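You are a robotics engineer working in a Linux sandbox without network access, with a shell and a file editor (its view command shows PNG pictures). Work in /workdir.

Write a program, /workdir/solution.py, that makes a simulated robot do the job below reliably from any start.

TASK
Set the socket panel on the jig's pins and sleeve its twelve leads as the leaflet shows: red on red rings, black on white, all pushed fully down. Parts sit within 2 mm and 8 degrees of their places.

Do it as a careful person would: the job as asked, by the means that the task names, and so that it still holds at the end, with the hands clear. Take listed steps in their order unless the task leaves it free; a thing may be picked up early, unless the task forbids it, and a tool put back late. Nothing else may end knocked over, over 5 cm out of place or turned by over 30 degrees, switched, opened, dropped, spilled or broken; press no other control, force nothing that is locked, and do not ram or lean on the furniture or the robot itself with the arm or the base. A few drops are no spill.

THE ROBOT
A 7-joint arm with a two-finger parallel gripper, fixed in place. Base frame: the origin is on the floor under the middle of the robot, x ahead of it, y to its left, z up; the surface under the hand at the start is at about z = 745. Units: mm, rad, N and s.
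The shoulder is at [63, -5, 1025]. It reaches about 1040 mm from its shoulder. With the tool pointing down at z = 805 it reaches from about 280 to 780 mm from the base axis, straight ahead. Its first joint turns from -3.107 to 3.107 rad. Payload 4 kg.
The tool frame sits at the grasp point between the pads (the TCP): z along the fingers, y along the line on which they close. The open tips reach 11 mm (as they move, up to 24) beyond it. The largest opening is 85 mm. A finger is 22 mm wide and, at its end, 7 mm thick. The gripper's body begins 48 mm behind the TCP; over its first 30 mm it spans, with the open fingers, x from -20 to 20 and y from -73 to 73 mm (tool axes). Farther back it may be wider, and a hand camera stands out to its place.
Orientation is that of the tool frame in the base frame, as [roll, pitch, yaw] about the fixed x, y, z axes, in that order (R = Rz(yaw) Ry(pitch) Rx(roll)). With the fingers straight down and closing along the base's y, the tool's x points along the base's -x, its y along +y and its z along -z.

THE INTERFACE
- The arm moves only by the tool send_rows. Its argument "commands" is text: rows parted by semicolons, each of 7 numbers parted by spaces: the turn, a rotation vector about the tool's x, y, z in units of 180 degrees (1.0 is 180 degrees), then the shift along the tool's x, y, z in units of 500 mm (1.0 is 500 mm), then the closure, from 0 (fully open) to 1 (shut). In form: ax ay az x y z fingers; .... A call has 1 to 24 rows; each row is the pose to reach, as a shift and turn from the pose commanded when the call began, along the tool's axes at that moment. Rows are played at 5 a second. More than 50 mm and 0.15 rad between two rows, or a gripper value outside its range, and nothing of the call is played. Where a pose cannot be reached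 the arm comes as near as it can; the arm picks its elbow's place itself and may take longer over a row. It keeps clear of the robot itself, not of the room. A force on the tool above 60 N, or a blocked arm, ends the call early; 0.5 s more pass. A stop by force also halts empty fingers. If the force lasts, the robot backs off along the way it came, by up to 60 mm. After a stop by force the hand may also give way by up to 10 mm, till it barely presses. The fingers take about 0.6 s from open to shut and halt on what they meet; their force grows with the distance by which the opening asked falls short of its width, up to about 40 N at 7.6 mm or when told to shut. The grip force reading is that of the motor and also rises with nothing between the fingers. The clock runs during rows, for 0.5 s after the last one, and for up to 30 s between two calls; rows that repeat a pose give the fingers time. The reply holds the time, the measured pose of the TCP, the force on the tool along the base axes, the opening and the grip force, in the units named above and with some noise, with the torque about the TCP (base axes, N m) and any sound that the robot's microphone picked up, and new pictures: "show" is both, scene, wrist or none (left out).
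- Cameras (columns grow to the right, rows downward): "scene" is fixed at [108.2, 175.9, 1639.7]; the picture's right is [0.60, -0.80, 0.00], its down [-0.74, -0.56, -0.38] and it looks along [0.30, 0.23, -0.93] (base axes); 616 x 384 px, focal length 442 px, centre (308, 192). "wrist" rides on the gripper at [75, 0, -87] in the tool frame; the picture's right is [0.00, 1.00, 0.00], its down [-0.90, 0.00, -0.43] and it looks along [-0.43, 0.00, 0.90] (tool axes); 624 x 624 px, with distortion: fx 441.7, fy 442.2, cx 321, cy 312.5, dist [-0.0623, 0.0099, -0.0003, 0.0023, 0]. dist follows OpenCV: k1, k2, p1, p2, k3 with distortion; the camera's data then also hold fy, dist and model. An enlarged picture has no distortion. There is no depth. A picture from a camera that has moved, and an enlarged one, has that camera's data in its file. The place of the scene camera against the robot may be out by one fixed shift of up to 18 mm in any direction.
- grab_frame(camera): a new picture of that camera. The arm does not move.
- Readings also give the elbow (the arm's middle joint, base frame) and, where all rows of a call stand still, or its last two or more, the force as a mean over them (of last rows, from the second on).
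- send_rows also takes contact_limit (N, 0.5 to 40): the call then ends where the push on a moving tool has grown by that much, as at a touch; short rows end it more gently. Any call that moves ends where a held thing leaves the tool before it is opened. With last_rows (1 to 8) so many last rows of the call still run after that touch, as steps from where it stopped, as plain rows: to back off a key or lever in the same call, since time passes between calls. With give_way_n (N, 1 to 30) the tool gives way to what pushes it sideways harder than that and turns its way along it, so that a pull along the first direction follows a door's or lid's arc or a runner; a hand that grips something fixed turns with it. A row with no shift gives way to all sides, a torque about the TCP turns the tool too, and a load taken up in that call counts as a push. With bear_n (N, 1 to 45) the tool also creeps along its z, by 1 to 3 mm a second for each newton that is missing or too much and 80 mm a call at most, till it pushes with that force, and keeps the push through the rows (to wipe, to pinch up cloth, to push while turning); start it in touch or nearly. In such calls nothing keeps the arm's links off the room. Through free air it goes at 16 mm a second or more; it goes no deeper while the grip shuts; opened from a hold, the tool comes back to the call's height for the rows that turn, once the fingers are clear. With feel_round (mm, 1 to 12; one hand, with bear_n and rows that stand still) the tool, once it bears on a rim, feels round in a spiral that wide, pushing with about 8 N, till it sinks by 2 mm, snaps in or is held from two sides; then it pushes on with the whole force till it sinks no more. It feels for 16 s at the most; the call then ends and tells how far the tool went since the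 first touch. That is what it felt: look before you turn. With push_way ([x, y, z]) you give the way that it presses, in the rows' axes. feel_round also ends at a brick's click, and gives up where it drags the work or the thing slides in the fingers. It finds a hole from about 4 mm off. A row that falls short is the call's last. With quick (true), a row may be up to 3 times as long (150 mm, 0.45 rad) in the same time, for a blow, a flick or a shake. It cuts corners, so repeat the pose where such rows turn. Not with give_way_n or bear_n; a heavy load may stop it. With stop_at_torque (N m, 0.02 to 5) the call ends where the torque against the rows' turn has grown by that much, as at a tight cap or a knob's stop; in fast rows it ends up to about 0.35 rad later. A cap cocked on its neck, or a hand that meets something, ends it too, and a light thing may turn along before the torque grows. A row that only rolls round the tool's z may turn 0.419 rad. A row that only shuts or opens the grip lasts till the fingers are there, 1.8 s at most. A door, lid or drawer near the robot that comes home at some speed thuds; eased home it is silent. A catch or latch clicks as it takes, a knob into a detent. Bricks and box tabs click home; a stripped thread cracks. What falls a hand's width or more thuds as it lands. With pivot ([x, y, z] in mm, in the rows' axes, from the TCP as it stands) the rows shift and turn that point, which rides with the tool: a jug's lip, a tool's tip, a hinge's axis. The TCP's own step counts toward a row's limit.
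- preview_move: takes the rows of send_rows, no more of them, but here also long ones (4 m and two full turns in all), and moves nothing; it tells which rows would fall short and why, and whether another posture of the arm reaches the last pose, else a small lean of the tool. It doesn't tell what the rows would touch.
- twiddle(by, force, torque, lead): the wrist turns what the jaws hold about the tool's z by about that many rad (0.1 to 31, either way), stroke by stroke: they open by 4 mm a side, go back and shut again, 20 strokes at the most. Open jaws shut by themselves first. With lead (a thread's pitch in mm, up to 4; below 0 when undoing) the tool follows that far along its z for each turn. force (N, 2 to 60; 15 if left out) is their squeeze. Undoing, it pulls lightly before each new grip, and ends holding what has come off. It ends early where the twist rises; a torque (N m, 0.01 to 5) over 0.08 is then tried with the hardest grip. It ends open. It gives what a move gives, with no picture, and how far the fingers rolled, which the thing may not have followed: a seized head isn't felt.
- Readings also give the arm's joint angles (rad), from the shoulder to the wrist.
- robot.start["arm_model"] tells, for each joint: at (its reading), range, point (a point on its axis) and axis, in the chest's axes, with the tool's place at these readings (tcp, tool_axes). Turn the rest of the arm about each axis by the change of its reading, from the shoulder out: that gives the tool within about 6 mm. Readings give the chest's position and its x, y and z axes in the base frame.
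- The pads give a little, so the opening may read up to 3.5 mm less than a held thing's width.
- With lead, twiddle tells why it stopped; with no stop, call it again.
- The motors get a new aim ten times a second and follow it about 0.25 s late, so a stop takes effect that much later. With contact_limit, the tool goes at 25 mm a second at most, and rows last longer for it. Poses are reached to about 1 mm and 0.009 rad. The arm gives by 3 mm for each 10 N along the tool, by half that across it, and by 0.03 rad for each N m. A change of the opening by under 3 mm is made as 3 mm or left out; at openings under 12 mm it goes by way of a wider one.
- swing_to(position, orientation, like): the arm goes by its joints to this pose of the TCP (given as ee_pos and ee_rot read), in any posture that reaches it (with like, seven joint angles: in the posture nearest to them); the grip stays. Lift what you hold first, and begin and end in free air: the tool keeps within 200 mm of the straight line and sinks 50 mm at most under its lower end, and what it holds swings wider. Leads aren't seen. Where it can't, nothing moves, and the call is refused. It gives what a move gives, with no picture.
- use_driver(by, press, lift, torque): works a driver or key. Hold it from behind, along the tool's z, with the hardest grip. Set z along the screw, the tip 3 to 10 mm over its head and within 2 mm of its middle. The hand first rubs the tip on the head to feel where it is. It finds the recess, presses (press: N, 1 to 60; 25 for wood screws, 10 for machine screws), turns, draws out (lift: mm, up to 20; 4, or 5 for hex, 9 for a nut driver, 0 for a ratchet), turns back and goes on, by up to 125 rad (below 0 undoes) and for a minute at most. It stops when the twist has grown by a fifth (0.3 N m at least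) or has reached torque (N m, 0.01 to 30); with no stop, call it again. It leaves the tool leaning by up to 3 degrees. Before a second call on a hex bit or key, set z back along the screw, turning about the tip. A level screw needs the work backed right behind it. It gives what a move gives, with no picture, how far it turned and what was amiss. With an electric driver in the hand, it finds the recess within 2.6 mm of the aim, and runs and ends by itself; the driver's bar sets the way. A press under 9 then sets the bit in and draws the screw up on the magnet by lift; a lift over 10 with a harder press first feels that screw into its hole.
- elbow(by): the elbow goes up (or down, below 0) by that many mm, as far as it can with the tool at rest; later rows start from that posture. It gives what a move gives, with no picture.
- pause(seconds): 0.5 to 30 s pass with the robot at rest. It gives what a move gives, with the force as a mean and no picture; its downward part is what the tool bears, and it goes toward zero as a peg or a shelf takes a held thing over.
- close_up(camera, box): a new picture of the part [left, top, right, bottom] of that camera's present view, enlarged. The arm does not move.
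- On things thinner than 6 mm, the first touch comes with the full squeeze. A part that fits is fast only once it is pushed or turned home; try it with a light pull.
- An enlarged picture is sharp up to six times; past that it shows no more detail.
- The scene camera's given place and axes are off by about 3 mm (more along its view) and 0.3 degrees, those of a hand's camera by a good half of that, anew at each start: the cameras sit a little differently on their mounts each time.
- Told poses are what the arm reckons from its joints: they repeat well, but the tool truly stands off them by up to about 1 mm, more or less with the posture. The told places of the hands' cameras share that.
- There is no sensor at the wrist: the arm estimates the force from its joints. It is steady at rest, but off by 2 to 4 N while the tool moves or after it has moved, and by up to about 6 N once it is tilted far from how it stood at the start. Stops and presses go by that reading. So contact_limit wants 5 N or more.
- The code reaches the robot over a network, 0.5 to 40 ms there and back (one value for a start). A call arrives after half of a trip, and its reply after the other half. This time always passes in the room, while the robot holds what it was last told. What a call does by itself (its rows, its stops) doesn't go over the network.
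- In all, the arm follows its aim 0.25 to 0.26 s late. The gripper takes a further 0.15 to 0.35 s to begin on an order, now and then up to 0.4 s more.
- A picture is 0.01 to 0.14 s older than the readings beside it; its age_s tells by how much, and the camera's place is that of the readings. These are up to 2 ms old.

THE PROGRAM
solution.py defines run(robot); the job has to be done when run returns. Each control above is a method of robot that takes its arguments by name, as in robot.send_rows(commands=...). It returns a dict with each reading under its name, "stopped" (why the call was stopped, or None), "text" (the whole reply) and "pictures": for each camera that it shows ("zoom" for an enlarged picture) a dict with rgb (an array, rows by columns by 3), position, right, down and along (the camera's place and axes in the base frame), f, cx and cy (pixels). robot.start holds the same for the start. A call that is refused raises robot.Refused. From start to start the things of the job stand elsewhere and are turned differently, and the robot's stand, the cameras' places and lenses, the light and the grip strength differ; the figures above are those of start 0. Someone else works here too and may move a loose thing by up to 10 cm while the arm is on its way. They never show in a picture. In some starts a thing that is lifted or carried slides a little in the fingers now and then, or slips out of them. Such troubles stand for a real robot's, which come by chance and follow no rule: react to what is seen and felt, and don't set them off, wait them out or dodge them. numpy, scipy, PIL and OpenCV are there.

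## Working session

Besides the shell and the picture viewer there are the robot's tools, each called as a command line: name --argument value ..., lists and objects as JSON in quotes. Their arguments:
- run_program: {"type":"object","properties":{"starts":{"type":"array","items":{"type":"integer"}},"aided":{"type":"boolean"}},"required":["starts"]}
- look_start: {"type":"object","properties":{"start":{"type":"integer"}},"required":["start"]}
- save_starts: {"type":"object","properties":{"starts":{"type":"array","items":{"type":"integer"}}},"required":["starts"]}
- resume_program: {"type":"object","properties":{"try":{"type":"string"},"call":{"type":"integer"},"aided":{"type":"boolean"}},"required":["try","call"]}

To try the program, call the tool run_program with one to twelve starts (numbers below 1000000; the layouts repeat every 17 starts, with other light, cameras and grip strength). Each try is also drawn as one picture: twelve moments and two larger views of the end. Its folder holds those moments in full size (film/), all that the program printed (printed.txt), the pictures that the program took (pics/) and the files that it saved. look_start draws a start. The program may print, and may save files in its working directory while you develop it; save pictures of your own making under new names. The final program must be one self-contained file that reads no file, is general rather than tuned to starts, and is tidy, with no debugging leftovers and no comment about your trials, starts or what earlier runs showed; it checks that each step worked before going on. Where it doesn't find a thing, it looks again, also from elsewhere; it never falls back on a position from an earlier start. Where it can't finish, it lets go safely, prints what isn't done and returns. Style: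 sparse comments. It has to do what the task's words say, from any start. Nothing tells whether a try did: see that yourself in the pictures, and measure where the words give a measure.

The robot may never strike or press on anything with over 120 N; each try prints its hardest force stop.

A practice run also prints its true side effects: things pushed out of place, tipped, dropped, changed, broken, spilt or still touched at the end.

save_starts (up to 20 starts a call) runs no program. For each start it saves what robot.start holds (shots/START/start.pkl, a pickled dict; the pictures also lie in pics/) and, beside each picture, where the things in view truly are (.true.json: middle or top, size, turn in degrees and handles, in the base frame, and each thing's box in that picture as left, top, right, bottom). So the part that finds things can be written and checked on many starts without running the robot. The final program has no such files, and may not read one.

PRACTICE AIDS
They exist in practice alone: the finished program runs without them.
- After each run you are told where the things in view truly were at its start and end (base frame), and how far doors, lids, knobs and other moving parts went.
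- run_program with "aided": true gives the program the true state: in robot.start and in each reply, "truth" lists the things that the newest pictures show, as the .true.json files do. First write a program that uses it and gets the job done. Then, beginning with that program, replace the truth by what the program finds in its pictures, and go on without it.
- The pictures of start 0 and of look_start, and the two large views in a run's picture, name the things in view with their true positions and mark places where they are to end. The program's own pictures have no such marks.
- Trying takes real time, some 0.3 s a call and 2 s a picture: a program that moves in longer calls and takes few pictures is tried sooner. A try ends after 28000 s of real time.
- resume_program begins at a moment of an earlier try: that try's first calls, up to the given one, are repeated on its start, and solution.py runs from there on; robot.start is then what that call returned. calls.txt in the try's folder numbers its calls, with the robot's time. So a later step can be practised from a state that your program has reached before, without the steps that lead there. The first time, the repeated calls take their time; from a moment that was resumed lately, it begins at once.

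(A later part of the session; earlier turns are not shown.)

```bash
cd /workdir; cat src/a_head.py src/b_see.py src/c_fit.py
```

```text
"""Sets the socket panel on the jig's pins and sleeves its twelve leads.

Lengths are in mm. A place is [x, y, z, heading, tilt]. For the hand, heading is the way its x axis
points and tilt leans the fingers towards it; for a thing, they are those of its long axis, and a
sixth number may give its roll about that axis.
"""
import contextlib
import copy
import functools
import itertools

import cv2
import numpy as np
from scipy.spatial.transform import Rotation

rad = np.radians
UP = np.array([0, 0, 1.0, 0, 0])

TABLE = 745.0
JIG_SIZE, JIG_BASE, JIG_TOP, PIN_TOP = (226, 82), TABLE + 12, TABLE + 25, TABLE + 33
BLOCK_SIZE, BLOCK_X, RIB_SIZE = (18, 50), 87, (144, 4)
PINS = np.array([[-84.5, -12, 0], [84.5, -12, 0]])
PLATES, PLATE_TOP = (((87, 89), 2), ((151, 89), 4)), TABLE + 10
PANEL_SIZE, PANEL_HEIGHT, BOARD = (180, 50), 11.75, 2.7
LEADS = np.array([[x, y, 0.0] for y in (-13, 13) for x in range(-65, 66, 26)])
LEAD_HEIGHT, RING, SOCKET_SIZE = 23.25, 6.25, (16, 11)
SLEEVE_LENGTH, SLEEVE_RADIUS, RESTING = 20.0, 3.5, 21.1
SLEEVES = {'red': 4, 'black': 8}
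LEAFLET_WIDTH, LEAFLET_DEPTH, LEAFLET_HEIGHT, LEAFLET_LEAN = 420, 193, 265, rad(26)
CLUTTER_TOP, HIGH = TABLE + 130, TABLE + 355
OPEN = 85.0
MAST_AZIMUTH = 1.85


class Trouble(Exception):
    """A step did not work."""


def wrap(angle):
    return (angle + np.pi) % (2 * np.pi) - np.pi


def unit(v):
    return v / np.linalg.norm(v, axis=-1, keepdims=True)


def direction(heading):
    return np.array([np.cos(heading), np.sin(heading), 0.0])


def axes(place):
    c, s, ct, st = np.cos(place[3]), np.sin(place[3]), np.cos(place[4]), np.sin(place[4])
    turn = np.array([[c * ct, -s, -c * st], [s * ct, c, -s * st], [st, 0, ct]])
    return turn if len(place) == 5 else turn @ Rotation.from_rotvec([place[5], 0, 0]).as_matrix()


def tool_axes(place):
    return axes(place) * [1, -1, -1]


def to_world(place, points):
    return np.asarray(points, float) @ axes(place).T + place[:3]


def to_local(place, points):
    return (np.asarray(points, float) - place[:3]) @ axes(place)


def tool_point(place, points):
    return np.asarray(points, float) @ tool_axes(place).T + place[:3]


def hand_at(point, held, heading, tilt):
    """The hand's place that puts the tool point `held` at `point`."""
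    place = np.array([0, 0, 0, heading, tilt], float)
    place[:3] = point - tool_point(place, held)
    return place


def corners(size, centre=(0, 0), z=0.0):
    return np.array([[centre[0] + i * size[0] / 2, centre[1] + j * size[1] / 2, z]
                     for i, j in ((-1, -1), (1, -1), (1, 1), (-1, 1))])


def apart(a, b):
    return float(np.hypot(a[0] - b[0], a[1] - b[1]))


def fingertip(opening):
    """How far the fingertips reach beyond the TCP."""
    return np.sqrt(57.15 ** 2 - (opening / 2 - 6) ** 2) - 33.05


# ---------------------------------------------------------------- pictures

class View:
    """A picture with its camera, and maps of how green, red, brown, black and white it is."""

    def __init__(self, picture, level=None):
        self.centre = np.array(picture['position'], float)
        self.axes = np.array([picture['right'], picture['down'], picture['along']], float)
        self.focal = np.array([picture['f'], picture.get('fy', picture['f'])], float)
        self.middle = np.array([picture['cx'], picture['cy']], float)
        self.dist = np.array(picture.get('dist', np.zeros(5)), float)
        self.rgb = rgb = cv2.GaussianBlur(np.asarray(picture['rgb'], np.float32), (0, 0), 0.6)
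        self.size = np.array(rgb.shape[1::-1])
        r, g, b = cv2.split(rgb)
        top, low = rgb.max(axis=2), rgb.min(axis=2)
        green = (g - np.maximum(r, b)) / (g + 12)
        self.level = level or float(np.median(g[green > 0.15]) if (green > 0.15).mean() > 0.03 else 125)
        self.maps = {
            'green': green,
            'red': np.minimum(r - g, r + b - 2 * g) / (r + 25),
            'brown': np.minimum(r - g, 2.5 * (g - b)) / (r + 25),
            'black': -np.log((top + 3 * (top - low) + 10) / self.level),
            'dark': -top / self.level,
            'white': low / self.level,
            'ring': r / self.level - 2 * green,
        }
        self.free = np.ones(rgb.shape[:2], np.float32)

    def project(self, points):
        v = (np.asarray(points, float) - self.centre) @ self.axes.T
        n = v[..., :2] / np.maximum(v[..., 2:], 1e-3)
        x, y = n[..., 0], n[..., 1]
        k1, k2, p1, p2, _ = self.dist
        r2 = np.minimum(x * x + y * y, 2.0)
        bend = np.stack([2 * p1 * x * y + p2 * (r2 + 2 * x * x), p1 * (r2 + 2 * y * y) + 2 * p2 * x * y], -1)
        return (n * (1 + k1 * r2 + k2 * r2 * r2)[..., None] + bend) * self.focal + self.middle

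    def seen_from(self, position, turn):
        view = copy.copy(self)
        view.centre, view.axes = (self.centre - position) @ turn, self.axes @ turn
        return view

    def scale(self, point):
        return self.focal[0] / ((point - self.centre) @ self.axes[2])

    def at_height(self, point, z):
        """Where the line of sight through a point is at height z."""
        return self.centre + (point - self.centre) * (z - self.centre[2]) / (point[2] - self.centre[2])

    def read(self, image, pixels):
        pixels = np.clip(pixels, -50, 5000).astype(np.float32)
        image = self.maps[image] if isinstance(image, str) else image
        flat = pixels if pixels.ndim == 3 else pixels.reshape(1, -1, 2)
        return cv2.remap(image, flat, None, cv2.INTER_LINEAR).reshape(pixels.shape[:-1] + image.shape[2:])

    def sample(self, image, points):
        return self.read(image, self.project(points))

    def sees(self, points):
        return self.sample(self.free, points) > 0.99

    def hide(self, points, radius):
        for point, pixel in zip(points, self.project(points)):
            if (point - self.centre) @ self.axes[2] > 25 and np.abs(pixel).max() < 3000:
                cv2.circle(self.free, tuple(int(u) for u in pixel), int(radius * self.scale(point) + 1), 0, -1)


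class Grid:
    """Square cells on the table round a point."""

    def __init__(self, centre, half, step):
        self.step, self.n = step, 2 * int(half / step) + 1
        self.origin = np.array(centre[:2], float) - step * (self.n // 2)

    def points(self, z):
        line = np.arange(self.n) * self.step
        x, y = np.meshgrid(self.origin[0] + line, self.origin[1] + line)
        return np.dstack([x, y, np.full_like(x, z)])

    def cells(self, points):
        return (np.asarray(points)[..., :2] - self.origin) / self.step

    def plan(self, views, z, name):
        """A map as seen from above at height z, averaged over the views, and where it is known."""
        points = self.points(z)
        total, count = np.zeros((2, self.n, self.n), np.float32)
        for view in views:
            pixels = view.project(points)
            seen = view.read(view.free, pixels) > 0.99
            total += view.read(name, pixels) * seen
            count += seen
        return total / np.maximum(count, 1), count > 0

    def matches(self, image, template, reach, turns):
        """The best response of a template (a function of local x and y) per cell, and its heading."""
        line = np.arange(-int(reach / self.step), int(reach / self.step) + 1) * self.step
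        x, y = np.meshgrid(line, line)
        best, heading = np.full(image.shape, -np.inf, np.float32), np.zeros(image.shape)
        for turn in turns:
            parts = template(x * np.cos(turn) + y * np.sin(turn), y * np.cos(turn) - x * np.sin(turn))
            means = [cv2.filter2D(image, -1, (part / part.sum()).astype(np.float32)) for part in parts]
            score = means[0] - np.max(means[1:], axis=0)
            heading[score > best] = turn
            best = np.maximum(best, score)
        return best, heading

    def peaks(self, score, heading, z, least, spacing, most):
        score, found = score.copy(), []
        while len(found) < most and score.max() > least:
            j, i = np.unravel_index(score.argmax(), score.shape)
            found.append((np.r_[self.origin + self.step * np.array([i, j]), z, heading[j, i], 0], float(score[j, i])))
            cv2.circle(score, (int(i), int(j)), int(spacing / self.step), -1e3, -1)
        return found


def box(x, y, size, centre=(0, 0), soft=1.0):
    inside = np.minimum(size[0] / 2 - np.abs(x - centre[0]), size[1] / 2 - np.abs(y - centre[1]))
    return np.clip(inside / soft + 0.5, 0, 1)


def ramp(image, low, high):
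    return np.clip((image - low) / (high - low), 0, 1).astype(np.float32)


# ---------------------------------------------------------------- fitting outlines

def segment(a, b, inner, spacing=2.0):
    """Edge samples: each is a point, the edge's direction there, and a point on its inner side."""
    a, b = np.array(a, float), np.array(b, float)
    count = max(2, int(np.linalg.norm(b - a) / spacing))
    points = a + (np.arange(count)[:, None] + 0.5) / count * (b - a)
    return np.stack(np.broadcast_arrays(points, unit(b - a), np.array(inner, float)), 1)


def rectangle(size, centre=(0, 0), z=0.0):
    c = corners(size, centre, z)
    return np.concatenate([segment(c[i - 1], c[i], [*centre, z])[1:-1] for i in range(4)])


def circle(centre, radius, count=32):
    a = np.arange(count) * 2 * np.pi / count
    out = np.c_[np.cos(a), np.sin(a), 0 * a]
    return np.stack(np.broadcast_arrays(centre + radius * out, np.cross([0, 0, 1], out), centre), 1)


def sleeve_outline(eye):
    """The silhouette of a sleeve that lies along x, seen from eye."""
    half, radius = SLEEVE_LENGTH / 2, SLEEVE_RADIUS
    parts = []
    for end in (-1, 1):
        rim = circle(np.array([0, 0, end * (half - 0.15)]), radius - 0.1, 48)[:, :, [2, 0, 1]]
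        sight = eye - rim[:, 0]
        side_seen = (sight * rim[:, 0])[:, 1:].sum(axis=1) > 0
        rim[:, 2] = 0
        parts.append(rim[side_seen != (end * sight[:, 0] > 0)])
    across = max(np.hypot(eye[1], eye[2]), radius)
    for sign in (-1, 1):
        a = np.arctan2(eye[2], eye[1]) + sign * np.arccos(radius / across)
        y, z = radius * np.cos(a), radius * np.sin(a)
        parts.append(segment([1 - half, y, z], [half - 1, y, z], [0, 0, 0], 0.7 * np.linalg.norm(eye) / across))
    return np.concatenate(parts)


def find_edges(view, name, pixels, normals, reach):
    """How far out along each normal the map falls most steeply, and whether there is an edge at all."""
    steps = np.arange(-int(2 * reach) - 3, int(2 * reach) + 4) / 2
    profile = view.read(name, pixels[:, None] + steps[:, None] * normals[:, None])
    fall = (profile[:, :-6] - profile[:, 6:]) * (1 - 0.4 * (steps[3:-3] / reach) ** 2)
    found = steps[3:-3][fall.argmax(axis=1)]
    for _ in range(2):
        window = found[:, None] + np.linspace(-2.5, 2.5, 11)
        colour = view.read(view.rgb, pixels[:, None] + window[..., None] * normals[:, None])
        step = colour[:, 0] - colour[:, -1]
        share = np.einsum('nkc,nc->nk', colour - colour[:, -1:], step) / ((step ** 2).sum(axis=1)[:, None] + 1)
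        found = found + np.clip((share.sum(axis=1) - 5.5) / 2, -1.5, 1.5)
    clear = view.read(view.free, pixels + found[:, None] * normals) > 0.99
    return found, clear & (fall.max(axis=1) > 0.08) & (np.linalg.norm(step, axis=1) > 0.1 * view.level)


def fit(views, outline, name, guess, spread, reaches):
    """Shifts and turns a place, by about `spread` at most, till its outline lies on the views' edges.

    Returns the place and the share of the outline in sight that was found.
    """
    place, spread, swell = np.array(guess, float), np.r_[spread, 0.25], 0.0
    for reach in reaches:
        slopes, misses, widths, in_sight = [], [], [], 0
        for view in views:
            edge = outline(to_local(place, view.centre)) if callable(outline) else outline
            edge = edge[view.sees(to_world(place, edge[:, 0]))] if len(edge) else edge
            if not len(edge):
                continue
            pixels = view.project(to_world(place, edge[:, 0]))
            normals = unit(view.project(to_world(place, edge[:, 0] + 0.05 * edge[:, 1])) - pixels)[:, ::-1] * [1, -1]
            outward = pixels - view.project(to_world(place, edge[:, 2]))
            normals *= np.where((outward * normals).sum(axis=1) < 0, -1, 1)[:, None]
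            width = max(reach * view.scale(to_world(place, edge[:, 0].mean(axis=0))), 1.5)
            found, good = find_edges(view, name, pixels, normals, width)
            moved = [((view.project(to_world(place + 1e-3 * d, edge[:, 0])) - pixels) * normals).sum(axis=1) * 1e3
                     for d in np.eye(len(place))]
            slopes.append(np.c_[np.transpose(moved), np.ones(len(edge))][good] * spread)
            misses.append(found[good] - swell)
            widths.append(np.full(good.sum(), width))
            in_sight += len(edge)
        if sum(map(len, misses)) < 8:
            return place, 0.0
        slopes, misses, widths = map(np.concatenate, (slopes, misses, widths))
        strayed = np.r_[place - guess, swell] / np.maximum(spread, 1e-9)
        change = np.zeros(len(spread))
        for narrow in (1, 0.5, 0.3, 0.2, 0.2):
            weight = 1 / (1 + ((misses - slopes @ change) / np.maximum(widths * narrow, 0.4)) ** 2) ** 2
            change = np.linalg.solve(slopes.T * weight @ slopes + np.eye(len(spread)), slopes.T @ (weight * misses) - strayed)
        place, swell = place + (change * spread)[:-1], swell + change[-1] * spread[-1]
    return place, float((np.abs(misses - slopes @ change) < np.maximum(0.5 * widths, 1.0)).sum() / in_sight)
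```

```bash
cd /workdir; cat src/d_find.py src/e_arm.py
```

```text
# ---------------------------------------------------------------- finding the things

JIG_OUTLINE = np.concatenate([rectangle(BLOCK_SIZE, (x, 0)) for x in (-BLOCK_X, BLOCK_X)] + [rectangle(RIB_SIZE)])
RINGS_OUTLINE = np.concatenate([circle(lead, RING) for lead in LEADS])
PANEL_PROFILE = np.array([[0, y * side, z] for side in (1, -1)
                          for y, z in ((25, 0), (25, -BOARD), (13, LEAD_HEIGHT), (18.5, -PANEL_HEIGHT))])
TOPPLED = rad([117, 145, 180])


def turned_to_dark(views, place, name, sign):
    """The place or its half turn: the one where the pin places stand out more on that map."""
    def contrast(p):
        spots = to_world(p, (PINS[:, None] + corners((2, 2))).reshape(-1, 3))
        return sign * np.mean(np.concatenate([view.sample(name, spots)[view.sees(spots)] for view in views]))
    return max(place, np.r_[place[:3], place[3] + np.pi, -place[4:]], key=contrast)


def find_jig(views):
    def template(x, y):
        blocks = box(np.abs(x), y, (14, 46), (BLOCK_X, 0), 4)
        return (box(x, y, (220, 76), soft=4) - box(np.abs(x), y, (28, 60), (BLOCK_X, 0), 4),
                box(x, y, (256, 112), soft=4) - box(x, y, (234, 90), soft=4), 0.001 + blocks)
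    grid = Grid(np.mean([view.centre for view in views], axis=0), 520, 4)
    brown, _ = grid.plan(views, JIG_BASE, 'brown')
    score, heading = grid.matches(ramp(brown, 0.06, 0.16), template, 142, rad(np.arange(0, 180, 3)))
    for guess, _ in grid.peaks(score, heading, JIG_TOP, 0.25, 60, 3):
        place, share = fit(views, JIG_OUTLINE, 'white', guess, [8, 8, 2, 0.1, 0], (9, 5, 2, 1))
        if share > 0.6 and any(view.sees(to_world(place, corners((190, 50)))).all() for view in views):
            return turned_to_dark(views, place, 'white', -1)
    return None


def find_plates(views, jig):
    grid = Grid(jig, 480, 3)
    grey = ramp(grid.plan(views, PLATE_TOP, 'white')[0], 0.7, 0.95) * ramp(grid.plan(views, PLATE_TOP, 'green')[0], 0.12, 0.06)
    plates = []
    for size, columns in PLATES:
        def template(x, y):
            rim = box(x, y, np.add(size, 20), soft=3) - box(x, y, np.add(size, 4), soft=3)
            return box(x, y, size, soft=3), rim * (np.abs(x) > size[0] / 2), rim * (np.abs(y) > size[1] / 2)
        score, heading = grid.matches(grey, template, 104, jig[3] + rad(np.arange(-45, 45, 3)))
        for guess, _ in grid.peaks(score, heading, PLATE_TOP, 0.68, 100, 1):
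            plates.append((fit(views, rectangle(size), 'white', guess, [4, 4, 0, 0.05, 0], (4, 2, 1))[0], size, columns))
    return plates


def find_leaflet(views):
    """The middle of the leaflet's foot; it leans back along the place's y."""
    def template(x, y):
        return (box(x, y, (LEAFLET_WIDTH, 20), (0, 10), 4), box(x, y, (LEAFLET_WIDTH, 12), (0, -6), 4),
                box(np.abs(x), y, (20, 12), (LEAFLET_WIDTH / 2 + 10, 6), 4))
    grid = Grid(np.mean([view.centre for view in views], axis=0), 620, 4)
    paper = ramp(grid.plan(views, TABLE, 'white')[0], 0.9, 1.3)
    facing = np.arctan2(grid.origin[1] + 620, grid.origin[0] + 620) - np.pi / 2
    score, heading = grid.matches(paper, template, 236, facing + rad(np.arange(-60, 60, 1.5)))
    foot = segment([-LEAFLET_WIDTH / 2, 0, 0], [LEAFLET_WIDTH / 2, 0, 0], [0, 50, 0], 5)
    for guess, _ in grid.peaks(score, heading, TABLE, 0.6, 100, 1):
        return fit(views, foot, 'white', guess, [4, 4, 0, 0.03, 0], (6, 3))[0]
    return None


def find_panel(views, near, half, z):
    def template(x, y):
        distance = np.min([np.hypot(x - lead[0], y - lead[1]) for lead in LEADS], axis=0)
        rings = np.clip(RING - distance, 0, 1)
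        return rings, box(x, y, (170, 50)) * np.clip(distance - RING - 2, 0, 1)
    grid = Grid(near, half, 3)
    image = ramp(grid.plan(views, z, 'ring')[0], 0.5, 1.2)
    score, heading = grid.matches(image, template, 90, rad(np.arange(0, 180, 3)))
    for guess, _ in grid.peaks(score, heading, z, 0.3, 60, 3):
        place, share = max((fit(views, RINGS_OUTLINE, 'ring', np.r_[guess, roll], [4, 4, 8, 0.05, 0.1, 0.2], (4, 3, 2, 1, 1))
                            for roll in (0, 0.4, -0.4, 0.8, -0.8)), key=lambda result: result[1])
        if share > 0.5:
            return levelled(turned_to_dark(views, place, 'black', 1))
    return None


def levelled(panel):
    """The panel's place without the errors of sight, if it stands on the table."""
    if panel[2] < TABLE + PANEL_HEIGHT + 6 and abs(panel[4]) < 0.06 and abs(panel[5]) < 0.15:
        return np.r_[panel[:2], TABLE + PANEL_HEIGHT, panel[3], 0, 0]
    return panel


def colourless(view):
    return ramp(view.maps['green'], 0.14, 0.07) * ramp(view.maps['brown'], 0.13, 0.08) * ramp(view.maps['white'], 0.15, 0.3)


def spot_sockets(view, near, half):
    """Places of rows of six pale blocks, such as a toppled panel shows."""
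    def template(x, y):
        gaps = box((x + 13) % 26, y, (5, 7), (13, 0), 2) * (np.abs(x) < 84)
        return gaps, *(box(np.abs(x), y, (12, 7), (middle, 0), 2) for middle in (13, 39, 65))
    grid = Grid(near, half, 2)
    score, heading = grid.matches(1 - grid.plan([view], TABLE + 35, colourless(view))[0], template, 86, rad(np.arange(0, 180, 2)))
    return [row for row, _ in grid.peaks(score, heading, TABLE + 35, 0.55, 60, 2)]


def lowest_point(panel):
    points = to_world(panel, PANEL_PROFILE)
    return points[points[:, 2].argmin()]


def fit_toppled(views, row):
    """The place of a panel that lies on its side or back at a row of sockets, and how well that agrees with the views."""
    def agreement(place):
        both = either = 0.0
        for view, pale in zip(views, images):
            drawn = np.zeros_like(pale)
            for lead in LEADS:
                cv2.fillConvexPoly(drawn, cv2.convexHull(view.project(to_world(place, lead + socket)).astype(np.int32)), 1)
            if to_local(place, view.centre)[2] > 0:
                cv2.fillConvexPoly(drawn, view.project(to_world(place, corners(PANEL_SIZE))).astype(np.int32), 0)
            both += (drawn * pale).sum()
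            either += (drawn * view.free).sum() + pale.sum()
        return 2 * both / (either + 1)
    socket = np.r_[corners(SOCKET_SIZE, z=-BOARD), corners(SOCKET_SIZE, z=-PANEL_HEIGHT)]
    images = []
    for view in views:
        region = np.zeros_like(view.free)
        around = np.r_[corners((170, 60), z=-25), corners((170, 60), z=10)]
        cv2.fillConvexPoly(region, cv2.convexHull(view.project(to_world(row, around)).astype(np.int32)), 1)
        images.append(colourless(view) * view.free * region)
    places = []
    for turn, roll, aside, floor in itertools.product((0, np.pi), TOPPLED, range(-21, 22, 3), (TABLE, JIG_BASE)):
        place = np.r_[to_world(row, [0, aside, 0])[:2], 0, row[3] + turn, 0, roll]
        place[2] = floor - lowest_point(place)[2]
        places.append(place)
    place = max(places, key=agreement)
    for step in np.tile(np.diag([2, 2, 0, 0.02, 0, 0]), (4, 1)):
        place = max(place, place + step, place - step, key=agreement)
    return place, agreement(place)


def sits_on(panel, seat):
    return bool((np.abs(to_local(seat, to_world(panel, PINS)) - PINS) < [3.5, 3.5, 1.8]).all()) and abs(panel[5]) < 0.13


def spot_sleeves(view, near, half, z):
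    """Sleeves that seem to lie at height z: a list of colour, place and score."""
    def template(x, y):
        return (box(x, y, (18, 5.5), soft=1.5), box(x, y, (18, 2.5), (0, 6.5), 1.5), box(x, y, (18, 2.5), (0, -6.5), 1.5),
                box(np.abs(x), y, (3, 6), (13.5, 0), 1.5))
    grid = Grid(near, half, 1.5)
    found = []
    for colour, knees, levels in (('red', (0.2, 0.42), (0, 1)), ('black', (-0.35, 0.15, 1.0), (0, 1, 2.4))):
        image, known = grid.plan([view], z, colour)
        score, heading = grid.matches(np.interp(image, knees, levels).astype(np.float32), template, 16.5, rad(np.arange(0, 180, 15)))
        score[cv2.erode(known.astype(np.uint8), np.ones((11, 11), np.uint8)) == 0] = 0
        found += [(colour, place, value) for place, value in grid.peaks(score, heading, z, 0.3, 5, 60)]
    return found


def spot_upright(view, near, half, z):
    """Sleeves that seem to stand on end with their tops at height z, told by the dark bore: as spot_sleeves."""
    def template(x, y):
        return box(x, y, (1.6, 1.6)), *(box(x, y, (1.4, 1.4), 2.7 * direction(a)) for a in np.arange(6) * np.pi / 3)
    grid = Grid(near, half, 0.9)
    (dark, known), (green, _) = grid.plan([view], z, 'dark'), grid.plan([view], z, 'green')
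    score, heading = grid.matches(-np.log(0.05 - dark), template, 4.5, [0])
    score[(cv2.erode(known.astype(np.uint8), np.ones((9, 9), np.uint8)) == 0) | (cv2.blur(green, (5, 5)) > 0.1)] = 0
    found = []
    for top, value in grid.peaks(score, heading, z, 0.3, 5, 30):
        colour = 'red' if np.median(view.sample('red', circle(top[:3], 2.5)[:, 0])) > 0.17 else 'black'
        found.append((colour, top + [0, 0, -SLEEVE_LENGTH / 2, 0, np.pi / 2], 0.4 * value))
    return found


def centre_line(place, count=9):
    return to_world(place, np.linspace(-7, 7, count)[:, None] * [1, 0, 0])


def lies_at(views, place, colour):
    points = to_world(place, [[x, y, 0] for x in range(-7, 8, 2) for y in (-2, -1, 1, 2)])
    seen = [[np.median(view.sample(name, points)[view.sees(points)]) for name in ('red', 'green', 'brown', 'black')]
            for view in views if view.sees(points).mean() > 0.5]
    if not seen:
        return False
    red, green, brown, black = np.median(seen, axis=0)
    return red > 0.3 if colour == 'red' else abs(green) < 0.12 and brown < 0.09 and black > -0.5


def stands_at(view, foot, colour):
    """The top of an upright black sleeve may shine grey, and its side mirrors what it stands on."""
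    points = np.concatenate([circle(foot + [0, 0, height], 2.3, 12)[:, 0] for height in (15, 18, 20)])
    red, green, brown, black, dark = (view.sample(name, points) for name in ('red', 'green', 'brown', 'black', 'dark'))
    like = red > 0.2 if colour == 'red' else (red < 0.2) & ((dark > -0.55) | (green < 0.15) & (brown < 0.09) & (black > -0.55))
    return bool(like.mean() > 0.6)


def shows_sleeve(views, place, colour):
    if place[4] < 1:
        return lies_at(views, place, colour)
    return stands_at(views[0], place[:3] - [0, 0, SLEEVE_LENGTH / 2], colour)


def find_fingers(views):
    """How far the open fingers seem to be from where they are, in views given in the tool's axes."""
    half, tip = OPEN / 2, fingertip(OPEN)
    edges = np.concatenate([segment([-6, half, tip], [5, half, tip], [0, half, 0], 0.5),
                            segment([-11, half, tip - 7], [-11, half, tip - 30], [0, half, 0], 1.0),
                            segment([10.3, half + 1, tip - 1.8], [10.3, half + 5, tip - 1.8], [0, half + 3, 0], 0.2)])
    place, share = fit(views, np.concatenate([edges, edges * [1, -1, 1]]), 'dark', np.zeros(5), [3, 3, 3, 0, 0], (3.5, 2, 1, 0.6))
    return place[:3] if share > 0.4 else None


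# ---------------------------------------------------------------- the arm

def shell(x, y, z, spacing):
    """Points on the faces of a box in the tool's axes and of its mirror image."""
    lines = [np.linspace(a, b, int(abs(b - a) / spacing) + 2) for a, b in (x, y, z)]
    points = np.stack(np.meshgrid(*lines), -1).reshape(-1, 3)
    points = points[((points == points.min(axis=0)) | (points == points.max(axis=0))).any(axis=1)]
    return np.r_[points, points * [1, -1, 1]]


@functools.cache
def finger_points(opening, closed, spacing=1.5):
    """The room that the fingers take while they shut from one opening to another."""
    tip, half = fingertip(closed), opening / 2
    return np.r_[shell((-11, 11), (closed / 2, half + 7), (tip - 37, tip), spacing),
                 shell((-7.2, 7.2), (half + 7, half + 13.5), (tip - 37, fingertip(opening) - 5.2), spacing)]


@functools.cache
def linkage_points(opening):
    tip, half = fingertip(opening), opening / 2
    return np.r_[shell((-13, 13), (half, half + 17), (tip - 45, tip - 37), 5),
                 shell((-13, 13), (half * 0.75, half + 30), (tip - 60, tip - 45), 5),
                 shell((-17, 17), (half * 0.6, 60 + opening / 7), (-66, tip - 62), 5)]


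@functools.cache
def hand_points(opening):
    """The whole hand with its cameras, and the wrist."""
    a, z = np.meshgrid(np.linspace(0, 2 * np.pi, 24), np.arange(-80, -350, -15))
    radius = np.where(z > -230, 39, 52)
    camera = shell((0, 24), (0, 12.5), (-26, 0), 12) @ Rotation.from_euler('y', -25, degrees=True).as_matrix().T
    return np.r_[linkage_points(opening)[::5],
                 shell((-20, 20), (0, 64 + opening / 9), (-100, -50), 14),
                 shell((-53, -30), (0, 17), (-120, -83), 14),
                 shell((30, 82), (0, 46), (-165, -137), 14),
                 shell((30, 80), (0, 12.5), (-137, -98), 14),
                 camera + [68, 0, -92],
                 np.c_[(radius * np.cos(a)).ravel(), (radius * np.sin(a)).ravel(), z.ravel()]]


def line(start, end, step=35.0, turn=0.125):
    change = end - start
    count = max(1, int(np.ceil(max(np.linalg.norm(change[:3]) / step, np.hypot(change[3], change[4]) / turn))))
    return [start + change * (i + 1) / count for i in range(count)]


class Arm:
    """Keeps track of the pose last commanded, which all rows count from."""

    def __init__(self, robot):
        self.robot = robot
        model = robot.start['arm_model']
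        points = np.array(model['point']) @ np.array(robot.start['chest axes']) + robot.start['chest position']
        self.shoulder = np.r_[points[0, :2], points[1, 2]]
        self.links = (np.linalg.norm(points[3] - points[1]), np.linalg.norm(points[5] - points[3]),
                      np.linalg.norm(np.subtract(model['tcp'], model['point'][5])))
        self.low, self.high = np.array(model['range']).T
        self.opening, self.level, self.calibrated = OPEN, None, False
        self.note(robot.start)
        self.aim, self.aim_axes = self.place, self.axes
        self.lens = View(robot.start['pictures']['wrist']).seen_from(self.position, self.axes)

    def note(self, reply):
        self.reply, self.width, self.joints = reply, reply['width'], np.array(reply['joint angles'])
        self.position = np.array(reply['ee_pos'], float)
        self.axes = turn = Rotation.from_euler('xyz', reply['ee_rot']).as_matrix()
        self.place = np.r_[self.position, np.arctan2(turn[0, 1], -turn[1, 1]), np.arctan2(turn[2, 0], -turn[2, 2])]

    def mend_aim(self):
        """In free air, draws the kept pose towards the readings; it drifts a little with each stop."""
        drift = Rotation.from_matrix(self.aim_axes.T @ self.axes).as_rotvec()
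        self.aim_axes = self.aim_axes @ Rotation.from_rotvec(0.3 * drift).as_matrix()
        self.aim = self.aim + 0.3 * np.r_[self.position - self.aim[:3], 0, 0]

    def where(self, points):
        return np.asarray(points, float) @ self.axes.T + self.position

    def azimuth(self, place):
        return np.arctan2(place[1] - self.shoulder[1], place[0] - self.shoulder[0])

    def posture(self, place):
        """Joint angles for a place with the elbow up, and how far they are from the joints' ends."""
        upper, fore, hand = self.links
        turn = tool_axes(place)
        wrist = place[:3] - hand * turn[:, 2] - self.shoulder
        span = np.linalg.norm(wrist)
        if not abs(upper - fore) < span < upper + fore:
            return None, -1.0
        bend = np.arccos((span ** 2 - upper ** 2 - fore ** 2) / (2 * upper * fore))
        lean = np.arccos((span ** 2 + upper ** 2 - fore ** 2) / (2 * span * upper))
        side = unit(np.cross([0, 0, 1], wrist))
        swivel = np.linspace(-0.45, 0.45, 7)[:, None]
        z = np.cos(lean) * unit(wrist) + np.sin(lean) * (np.cos(swivel) * np.cross(unit(wrist), side) + np.sin(swivel) * side)
        y = unit(np.cross(z, wrist))
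        arm = Rotation.from_matrix(np.stack([np.cross(y, z), y, z], axis=2))
        rest = (arm * Rotation.from_rotvec([0, bend, 0])).inv() * Rotation.from_matrix(turn * [-1, -1, 1])
        a, b = arm.as_euler('ZYZ'), rest.as_euler('ZYZ')
        angles = np.c_[a[:, :2], -a[:, 2], np.full(len(a), bend), -b[:, 0], b[:, 1], -b[:, 2]]
        room = np.minimum(np.minimum(angles - self.low, self.high - angles).min(axis=1), angles[:, 5] - 0.1)
        room = np.minimum(room, min(bend - 0.25, MAST_AZIMUTH - np.arctan2(wrist[1], wrist[0])))
        best = np.argmax(np.minimum(room, 0.4) - 0.2 * np.abs(swivel[:, 0]))
        return angles[best], float(room[best])

    def unwrapped(self, goal):
        """The goal, with a heading that is reached from here without passing the end of the last joint."""
        def wound(place, joint):
            return self.azimuth(place) + joint + wrap(place[3] - self.azimuth(place) - joint)
        goal = np.array(goal, float)
        angles, _ = self.posture(goal)
        turn = wound(goal, 0 if angles is None else angles[6]) - wound(self.aim, self.joints[6])
        goal[3] = self.aim[3] + (wrap(turn) if abs(wrap(turn)) < 0.1 else turn)
        return goal

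    def commands(self, places):
        rows, turn = [], np.zeros(3)
        for place in places:
            short = Rotation.from_matrix(self.aim_axes.T @ tool_axes(place)).as_rotvec() / np.pi
            long = short * (1 - 2 / max(np.linalg.norm(short), 1e-6))
            turn = long if np.linalg.norm(turn) > 0.5 and long @ turn > short @ turn else short
            rows.append(np.r_[turn, (place[:3] - self.aim[:3]) @ self.aim_axes / 500])
        extra = int(np.linalg.norm(rows[0][:3]) * np.pi / 0.145)  # a stop may have left the hand rolled
        rows = [rows[0] * (i + 1) / (extra + 1) for i in range(extra)] + rows
        return '; '.join(' '.join(f'{v:.6f}' for v in (*row, 1 - self.opening / OPEN)) for row in rows)

    def can_follow(self, places):
        some = [places[i] for i in sorted(set(np.linspace(0, len(places) - 1, 22).round().astype(int)))]
        return not self.robot.preview_move(commands=self.commands(some)).get('would fall short')

    def play(self, places, **options):
        """Follows the places; returns False where a touch ended that."""
        for i in range(0, len(places), 22):
            part = places[i:i + 22]
            self.note(self.robot.send_rows(commands=self.commands(part), **options))
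            short = 'out of reach' in self.reply['text']
            if short or (self.reply['stopped'] and not options):
                self.aim, self.aim_axes = self.place, self.axes
                raise Trouble('the arm fell short' if short else f"the arm was stopped: {self.reply['stopped']}")
            way = part[-1] - self.aim
            way[3] = wrap(way[3])
            if self.reply['stopped'] and way[:3].any():
                self.aim = self.aim + way * ((self.position - self.aim[:3]) @ way[:3]) / (way[:3] @ way[:3])
            else:
                self.aim = part[-1].copy()
            self.aim_axes = tool_axes(self.aim)
            if self.reply['stopped']:
                return False
        return True

    def move(self, goal, step=35.0):
        places = line(self.aim, self.unwrapped(goal), step)
        self.play(places + places[-1:] * 2)

    def feel(self, goal, step=1.5, limit=6.0):
        """Moves slowly down to goal; returns whether something was touched on the way."""
        error = self.position - self.aim[:3]
        free = self.play(line(self.aim, self.unwrapped(goal), step), contact_limit=limit)
        return not free or (self.position - self.aim[:3] - error)[2] > 3

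    def lower(self, goal, point, free, feeling=()):
        """Comes down on goal by way of some heights, each step making up for the last one's error at a tool point.

        Returns how high above its goal that point is at the end, and whether something was touched.
        """
        def above():
            return (self.where(point) - tool_point(goal, point))[2]
        bias, touched, doubted = np.zeros(5), False, False
        for height in (*free, *feeling):
            wanted = goal + UP * height
            if height in free:
                touched = not self.play(line(self.aim, self.unwrapped(wanted + bias), 5) + [wanted + bias] * 2, contact_limit=15)
            else:
                touched = self.feel(wanted + bias)
                if touched and above() > 1.5 and not doubted:  # the force reading also jumps where a joint reverses
                    touched, doubted = self.feel(wanted + bias), True
            if touched:
                break
            bias[:3] += tool_point(wanted, point) - self.where(point)
            bias[3:] += wrap(wanted - self.place)[3:]
        return above(), touched

    def rise(self, height, step=15.0):
        self.move(self.aim + UP * height, step)

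    def swing(self, goal):
        angles = Rotation.from_matrix(tool_axes(goal)).as_euler('xyz')
        try:
            self.note(self.robot.swing_to(position=goal[:3].tolist(), orientation=angles.tolist(),
                                          like=self.posture(goal)[0].tolist()))
        except self.robot.Refused:
            return
        self.aim, self.aim_axes = self.place, self.axes

    def raise_elbow(self):
        wanted, _ = self.posture(self.aim)
        if wanted is not None and self.joints[1] > 0 and abs(self.joints[2] - wanted[2]) > 0.6:
            self.note(self.robot.elbow(by=300))

    def folded(self):
        return self.joints[1] < 0 or self.joints[5] < 0

    def unfold(self):
        """Swings a shoulder or wrist that is bent backwards round, high above the table."""
        self.rise(max(0, HIGH + 20 - self.aim[2]), 35)
        for azimuth, radius in itertools.product(self.azimuth(self.aim) + np.array([0, 0.3, -0.3]), (500, 420, 340)):
            if self.folded():
                self.swing(np.r_[self.shoulder[:2] + radius * direction(azimuth)[:2], HIGH + 20, azimuth, 0])

    def grip(self, opening):
        if opening != self.opening:
            self.opening = opening
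            self.play([self.aim] * 3)

    def mounted(self, view):
        """Places a view by the tool's own reading, so that what is seen and where the hand goes agree."""
        view.centre, view.axes = self.where(self.lens.centre), self.lens.axes @ self.axes.T
        return view

    def view(self, picture):
        view = self.mounted(View(picture, self.level))
        opening = max(0, round(self.width))
        view.hide(self.where(finger_points(opening, opening, 3)), 1.6)
        view.hide(self.where(np.r_[linkage_points(opening), shell((0, 19), (0, 32), (-60, -56), 4)]), 3)
        return view

    def look(self):
        picture = self.robot.grab_frame(camera='wrist')['pictures']['wrist']
        if not self.calibrated and self.width > OPEN - 1:
            self.calibrate(View(picture))
        return self.view(picture)

    def zoom(self, point, across):
        """An enlarged picture that spans about so many mm round a point."""
        lens = self.mounted(copy.copy(self.lens))
        half = np.clip(across / 2 * lens.scale(point), 52, lens.size.min() / 2)
        middle = np.clip(lens.project(point), half, lens.size - half)
        frame = [int(v) for v in (*(middle - half), *(middle + half))]
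        return self.view(self.robot.close_up(camera='wrist', box=frame)['pictures']['zoom'])

    def calibrate(self, view):
        """Takes the light level from a view of the table, and the camera's true place from the open fingers in it."""
        view.centre, view.axes, self.level = self.lens.centre, self.lens.axes, view.level
        offset = find_fingers([view])
        if offset is not None:
            self.lens.centre, self.calibrated = self.lens.centre - offset, True
```

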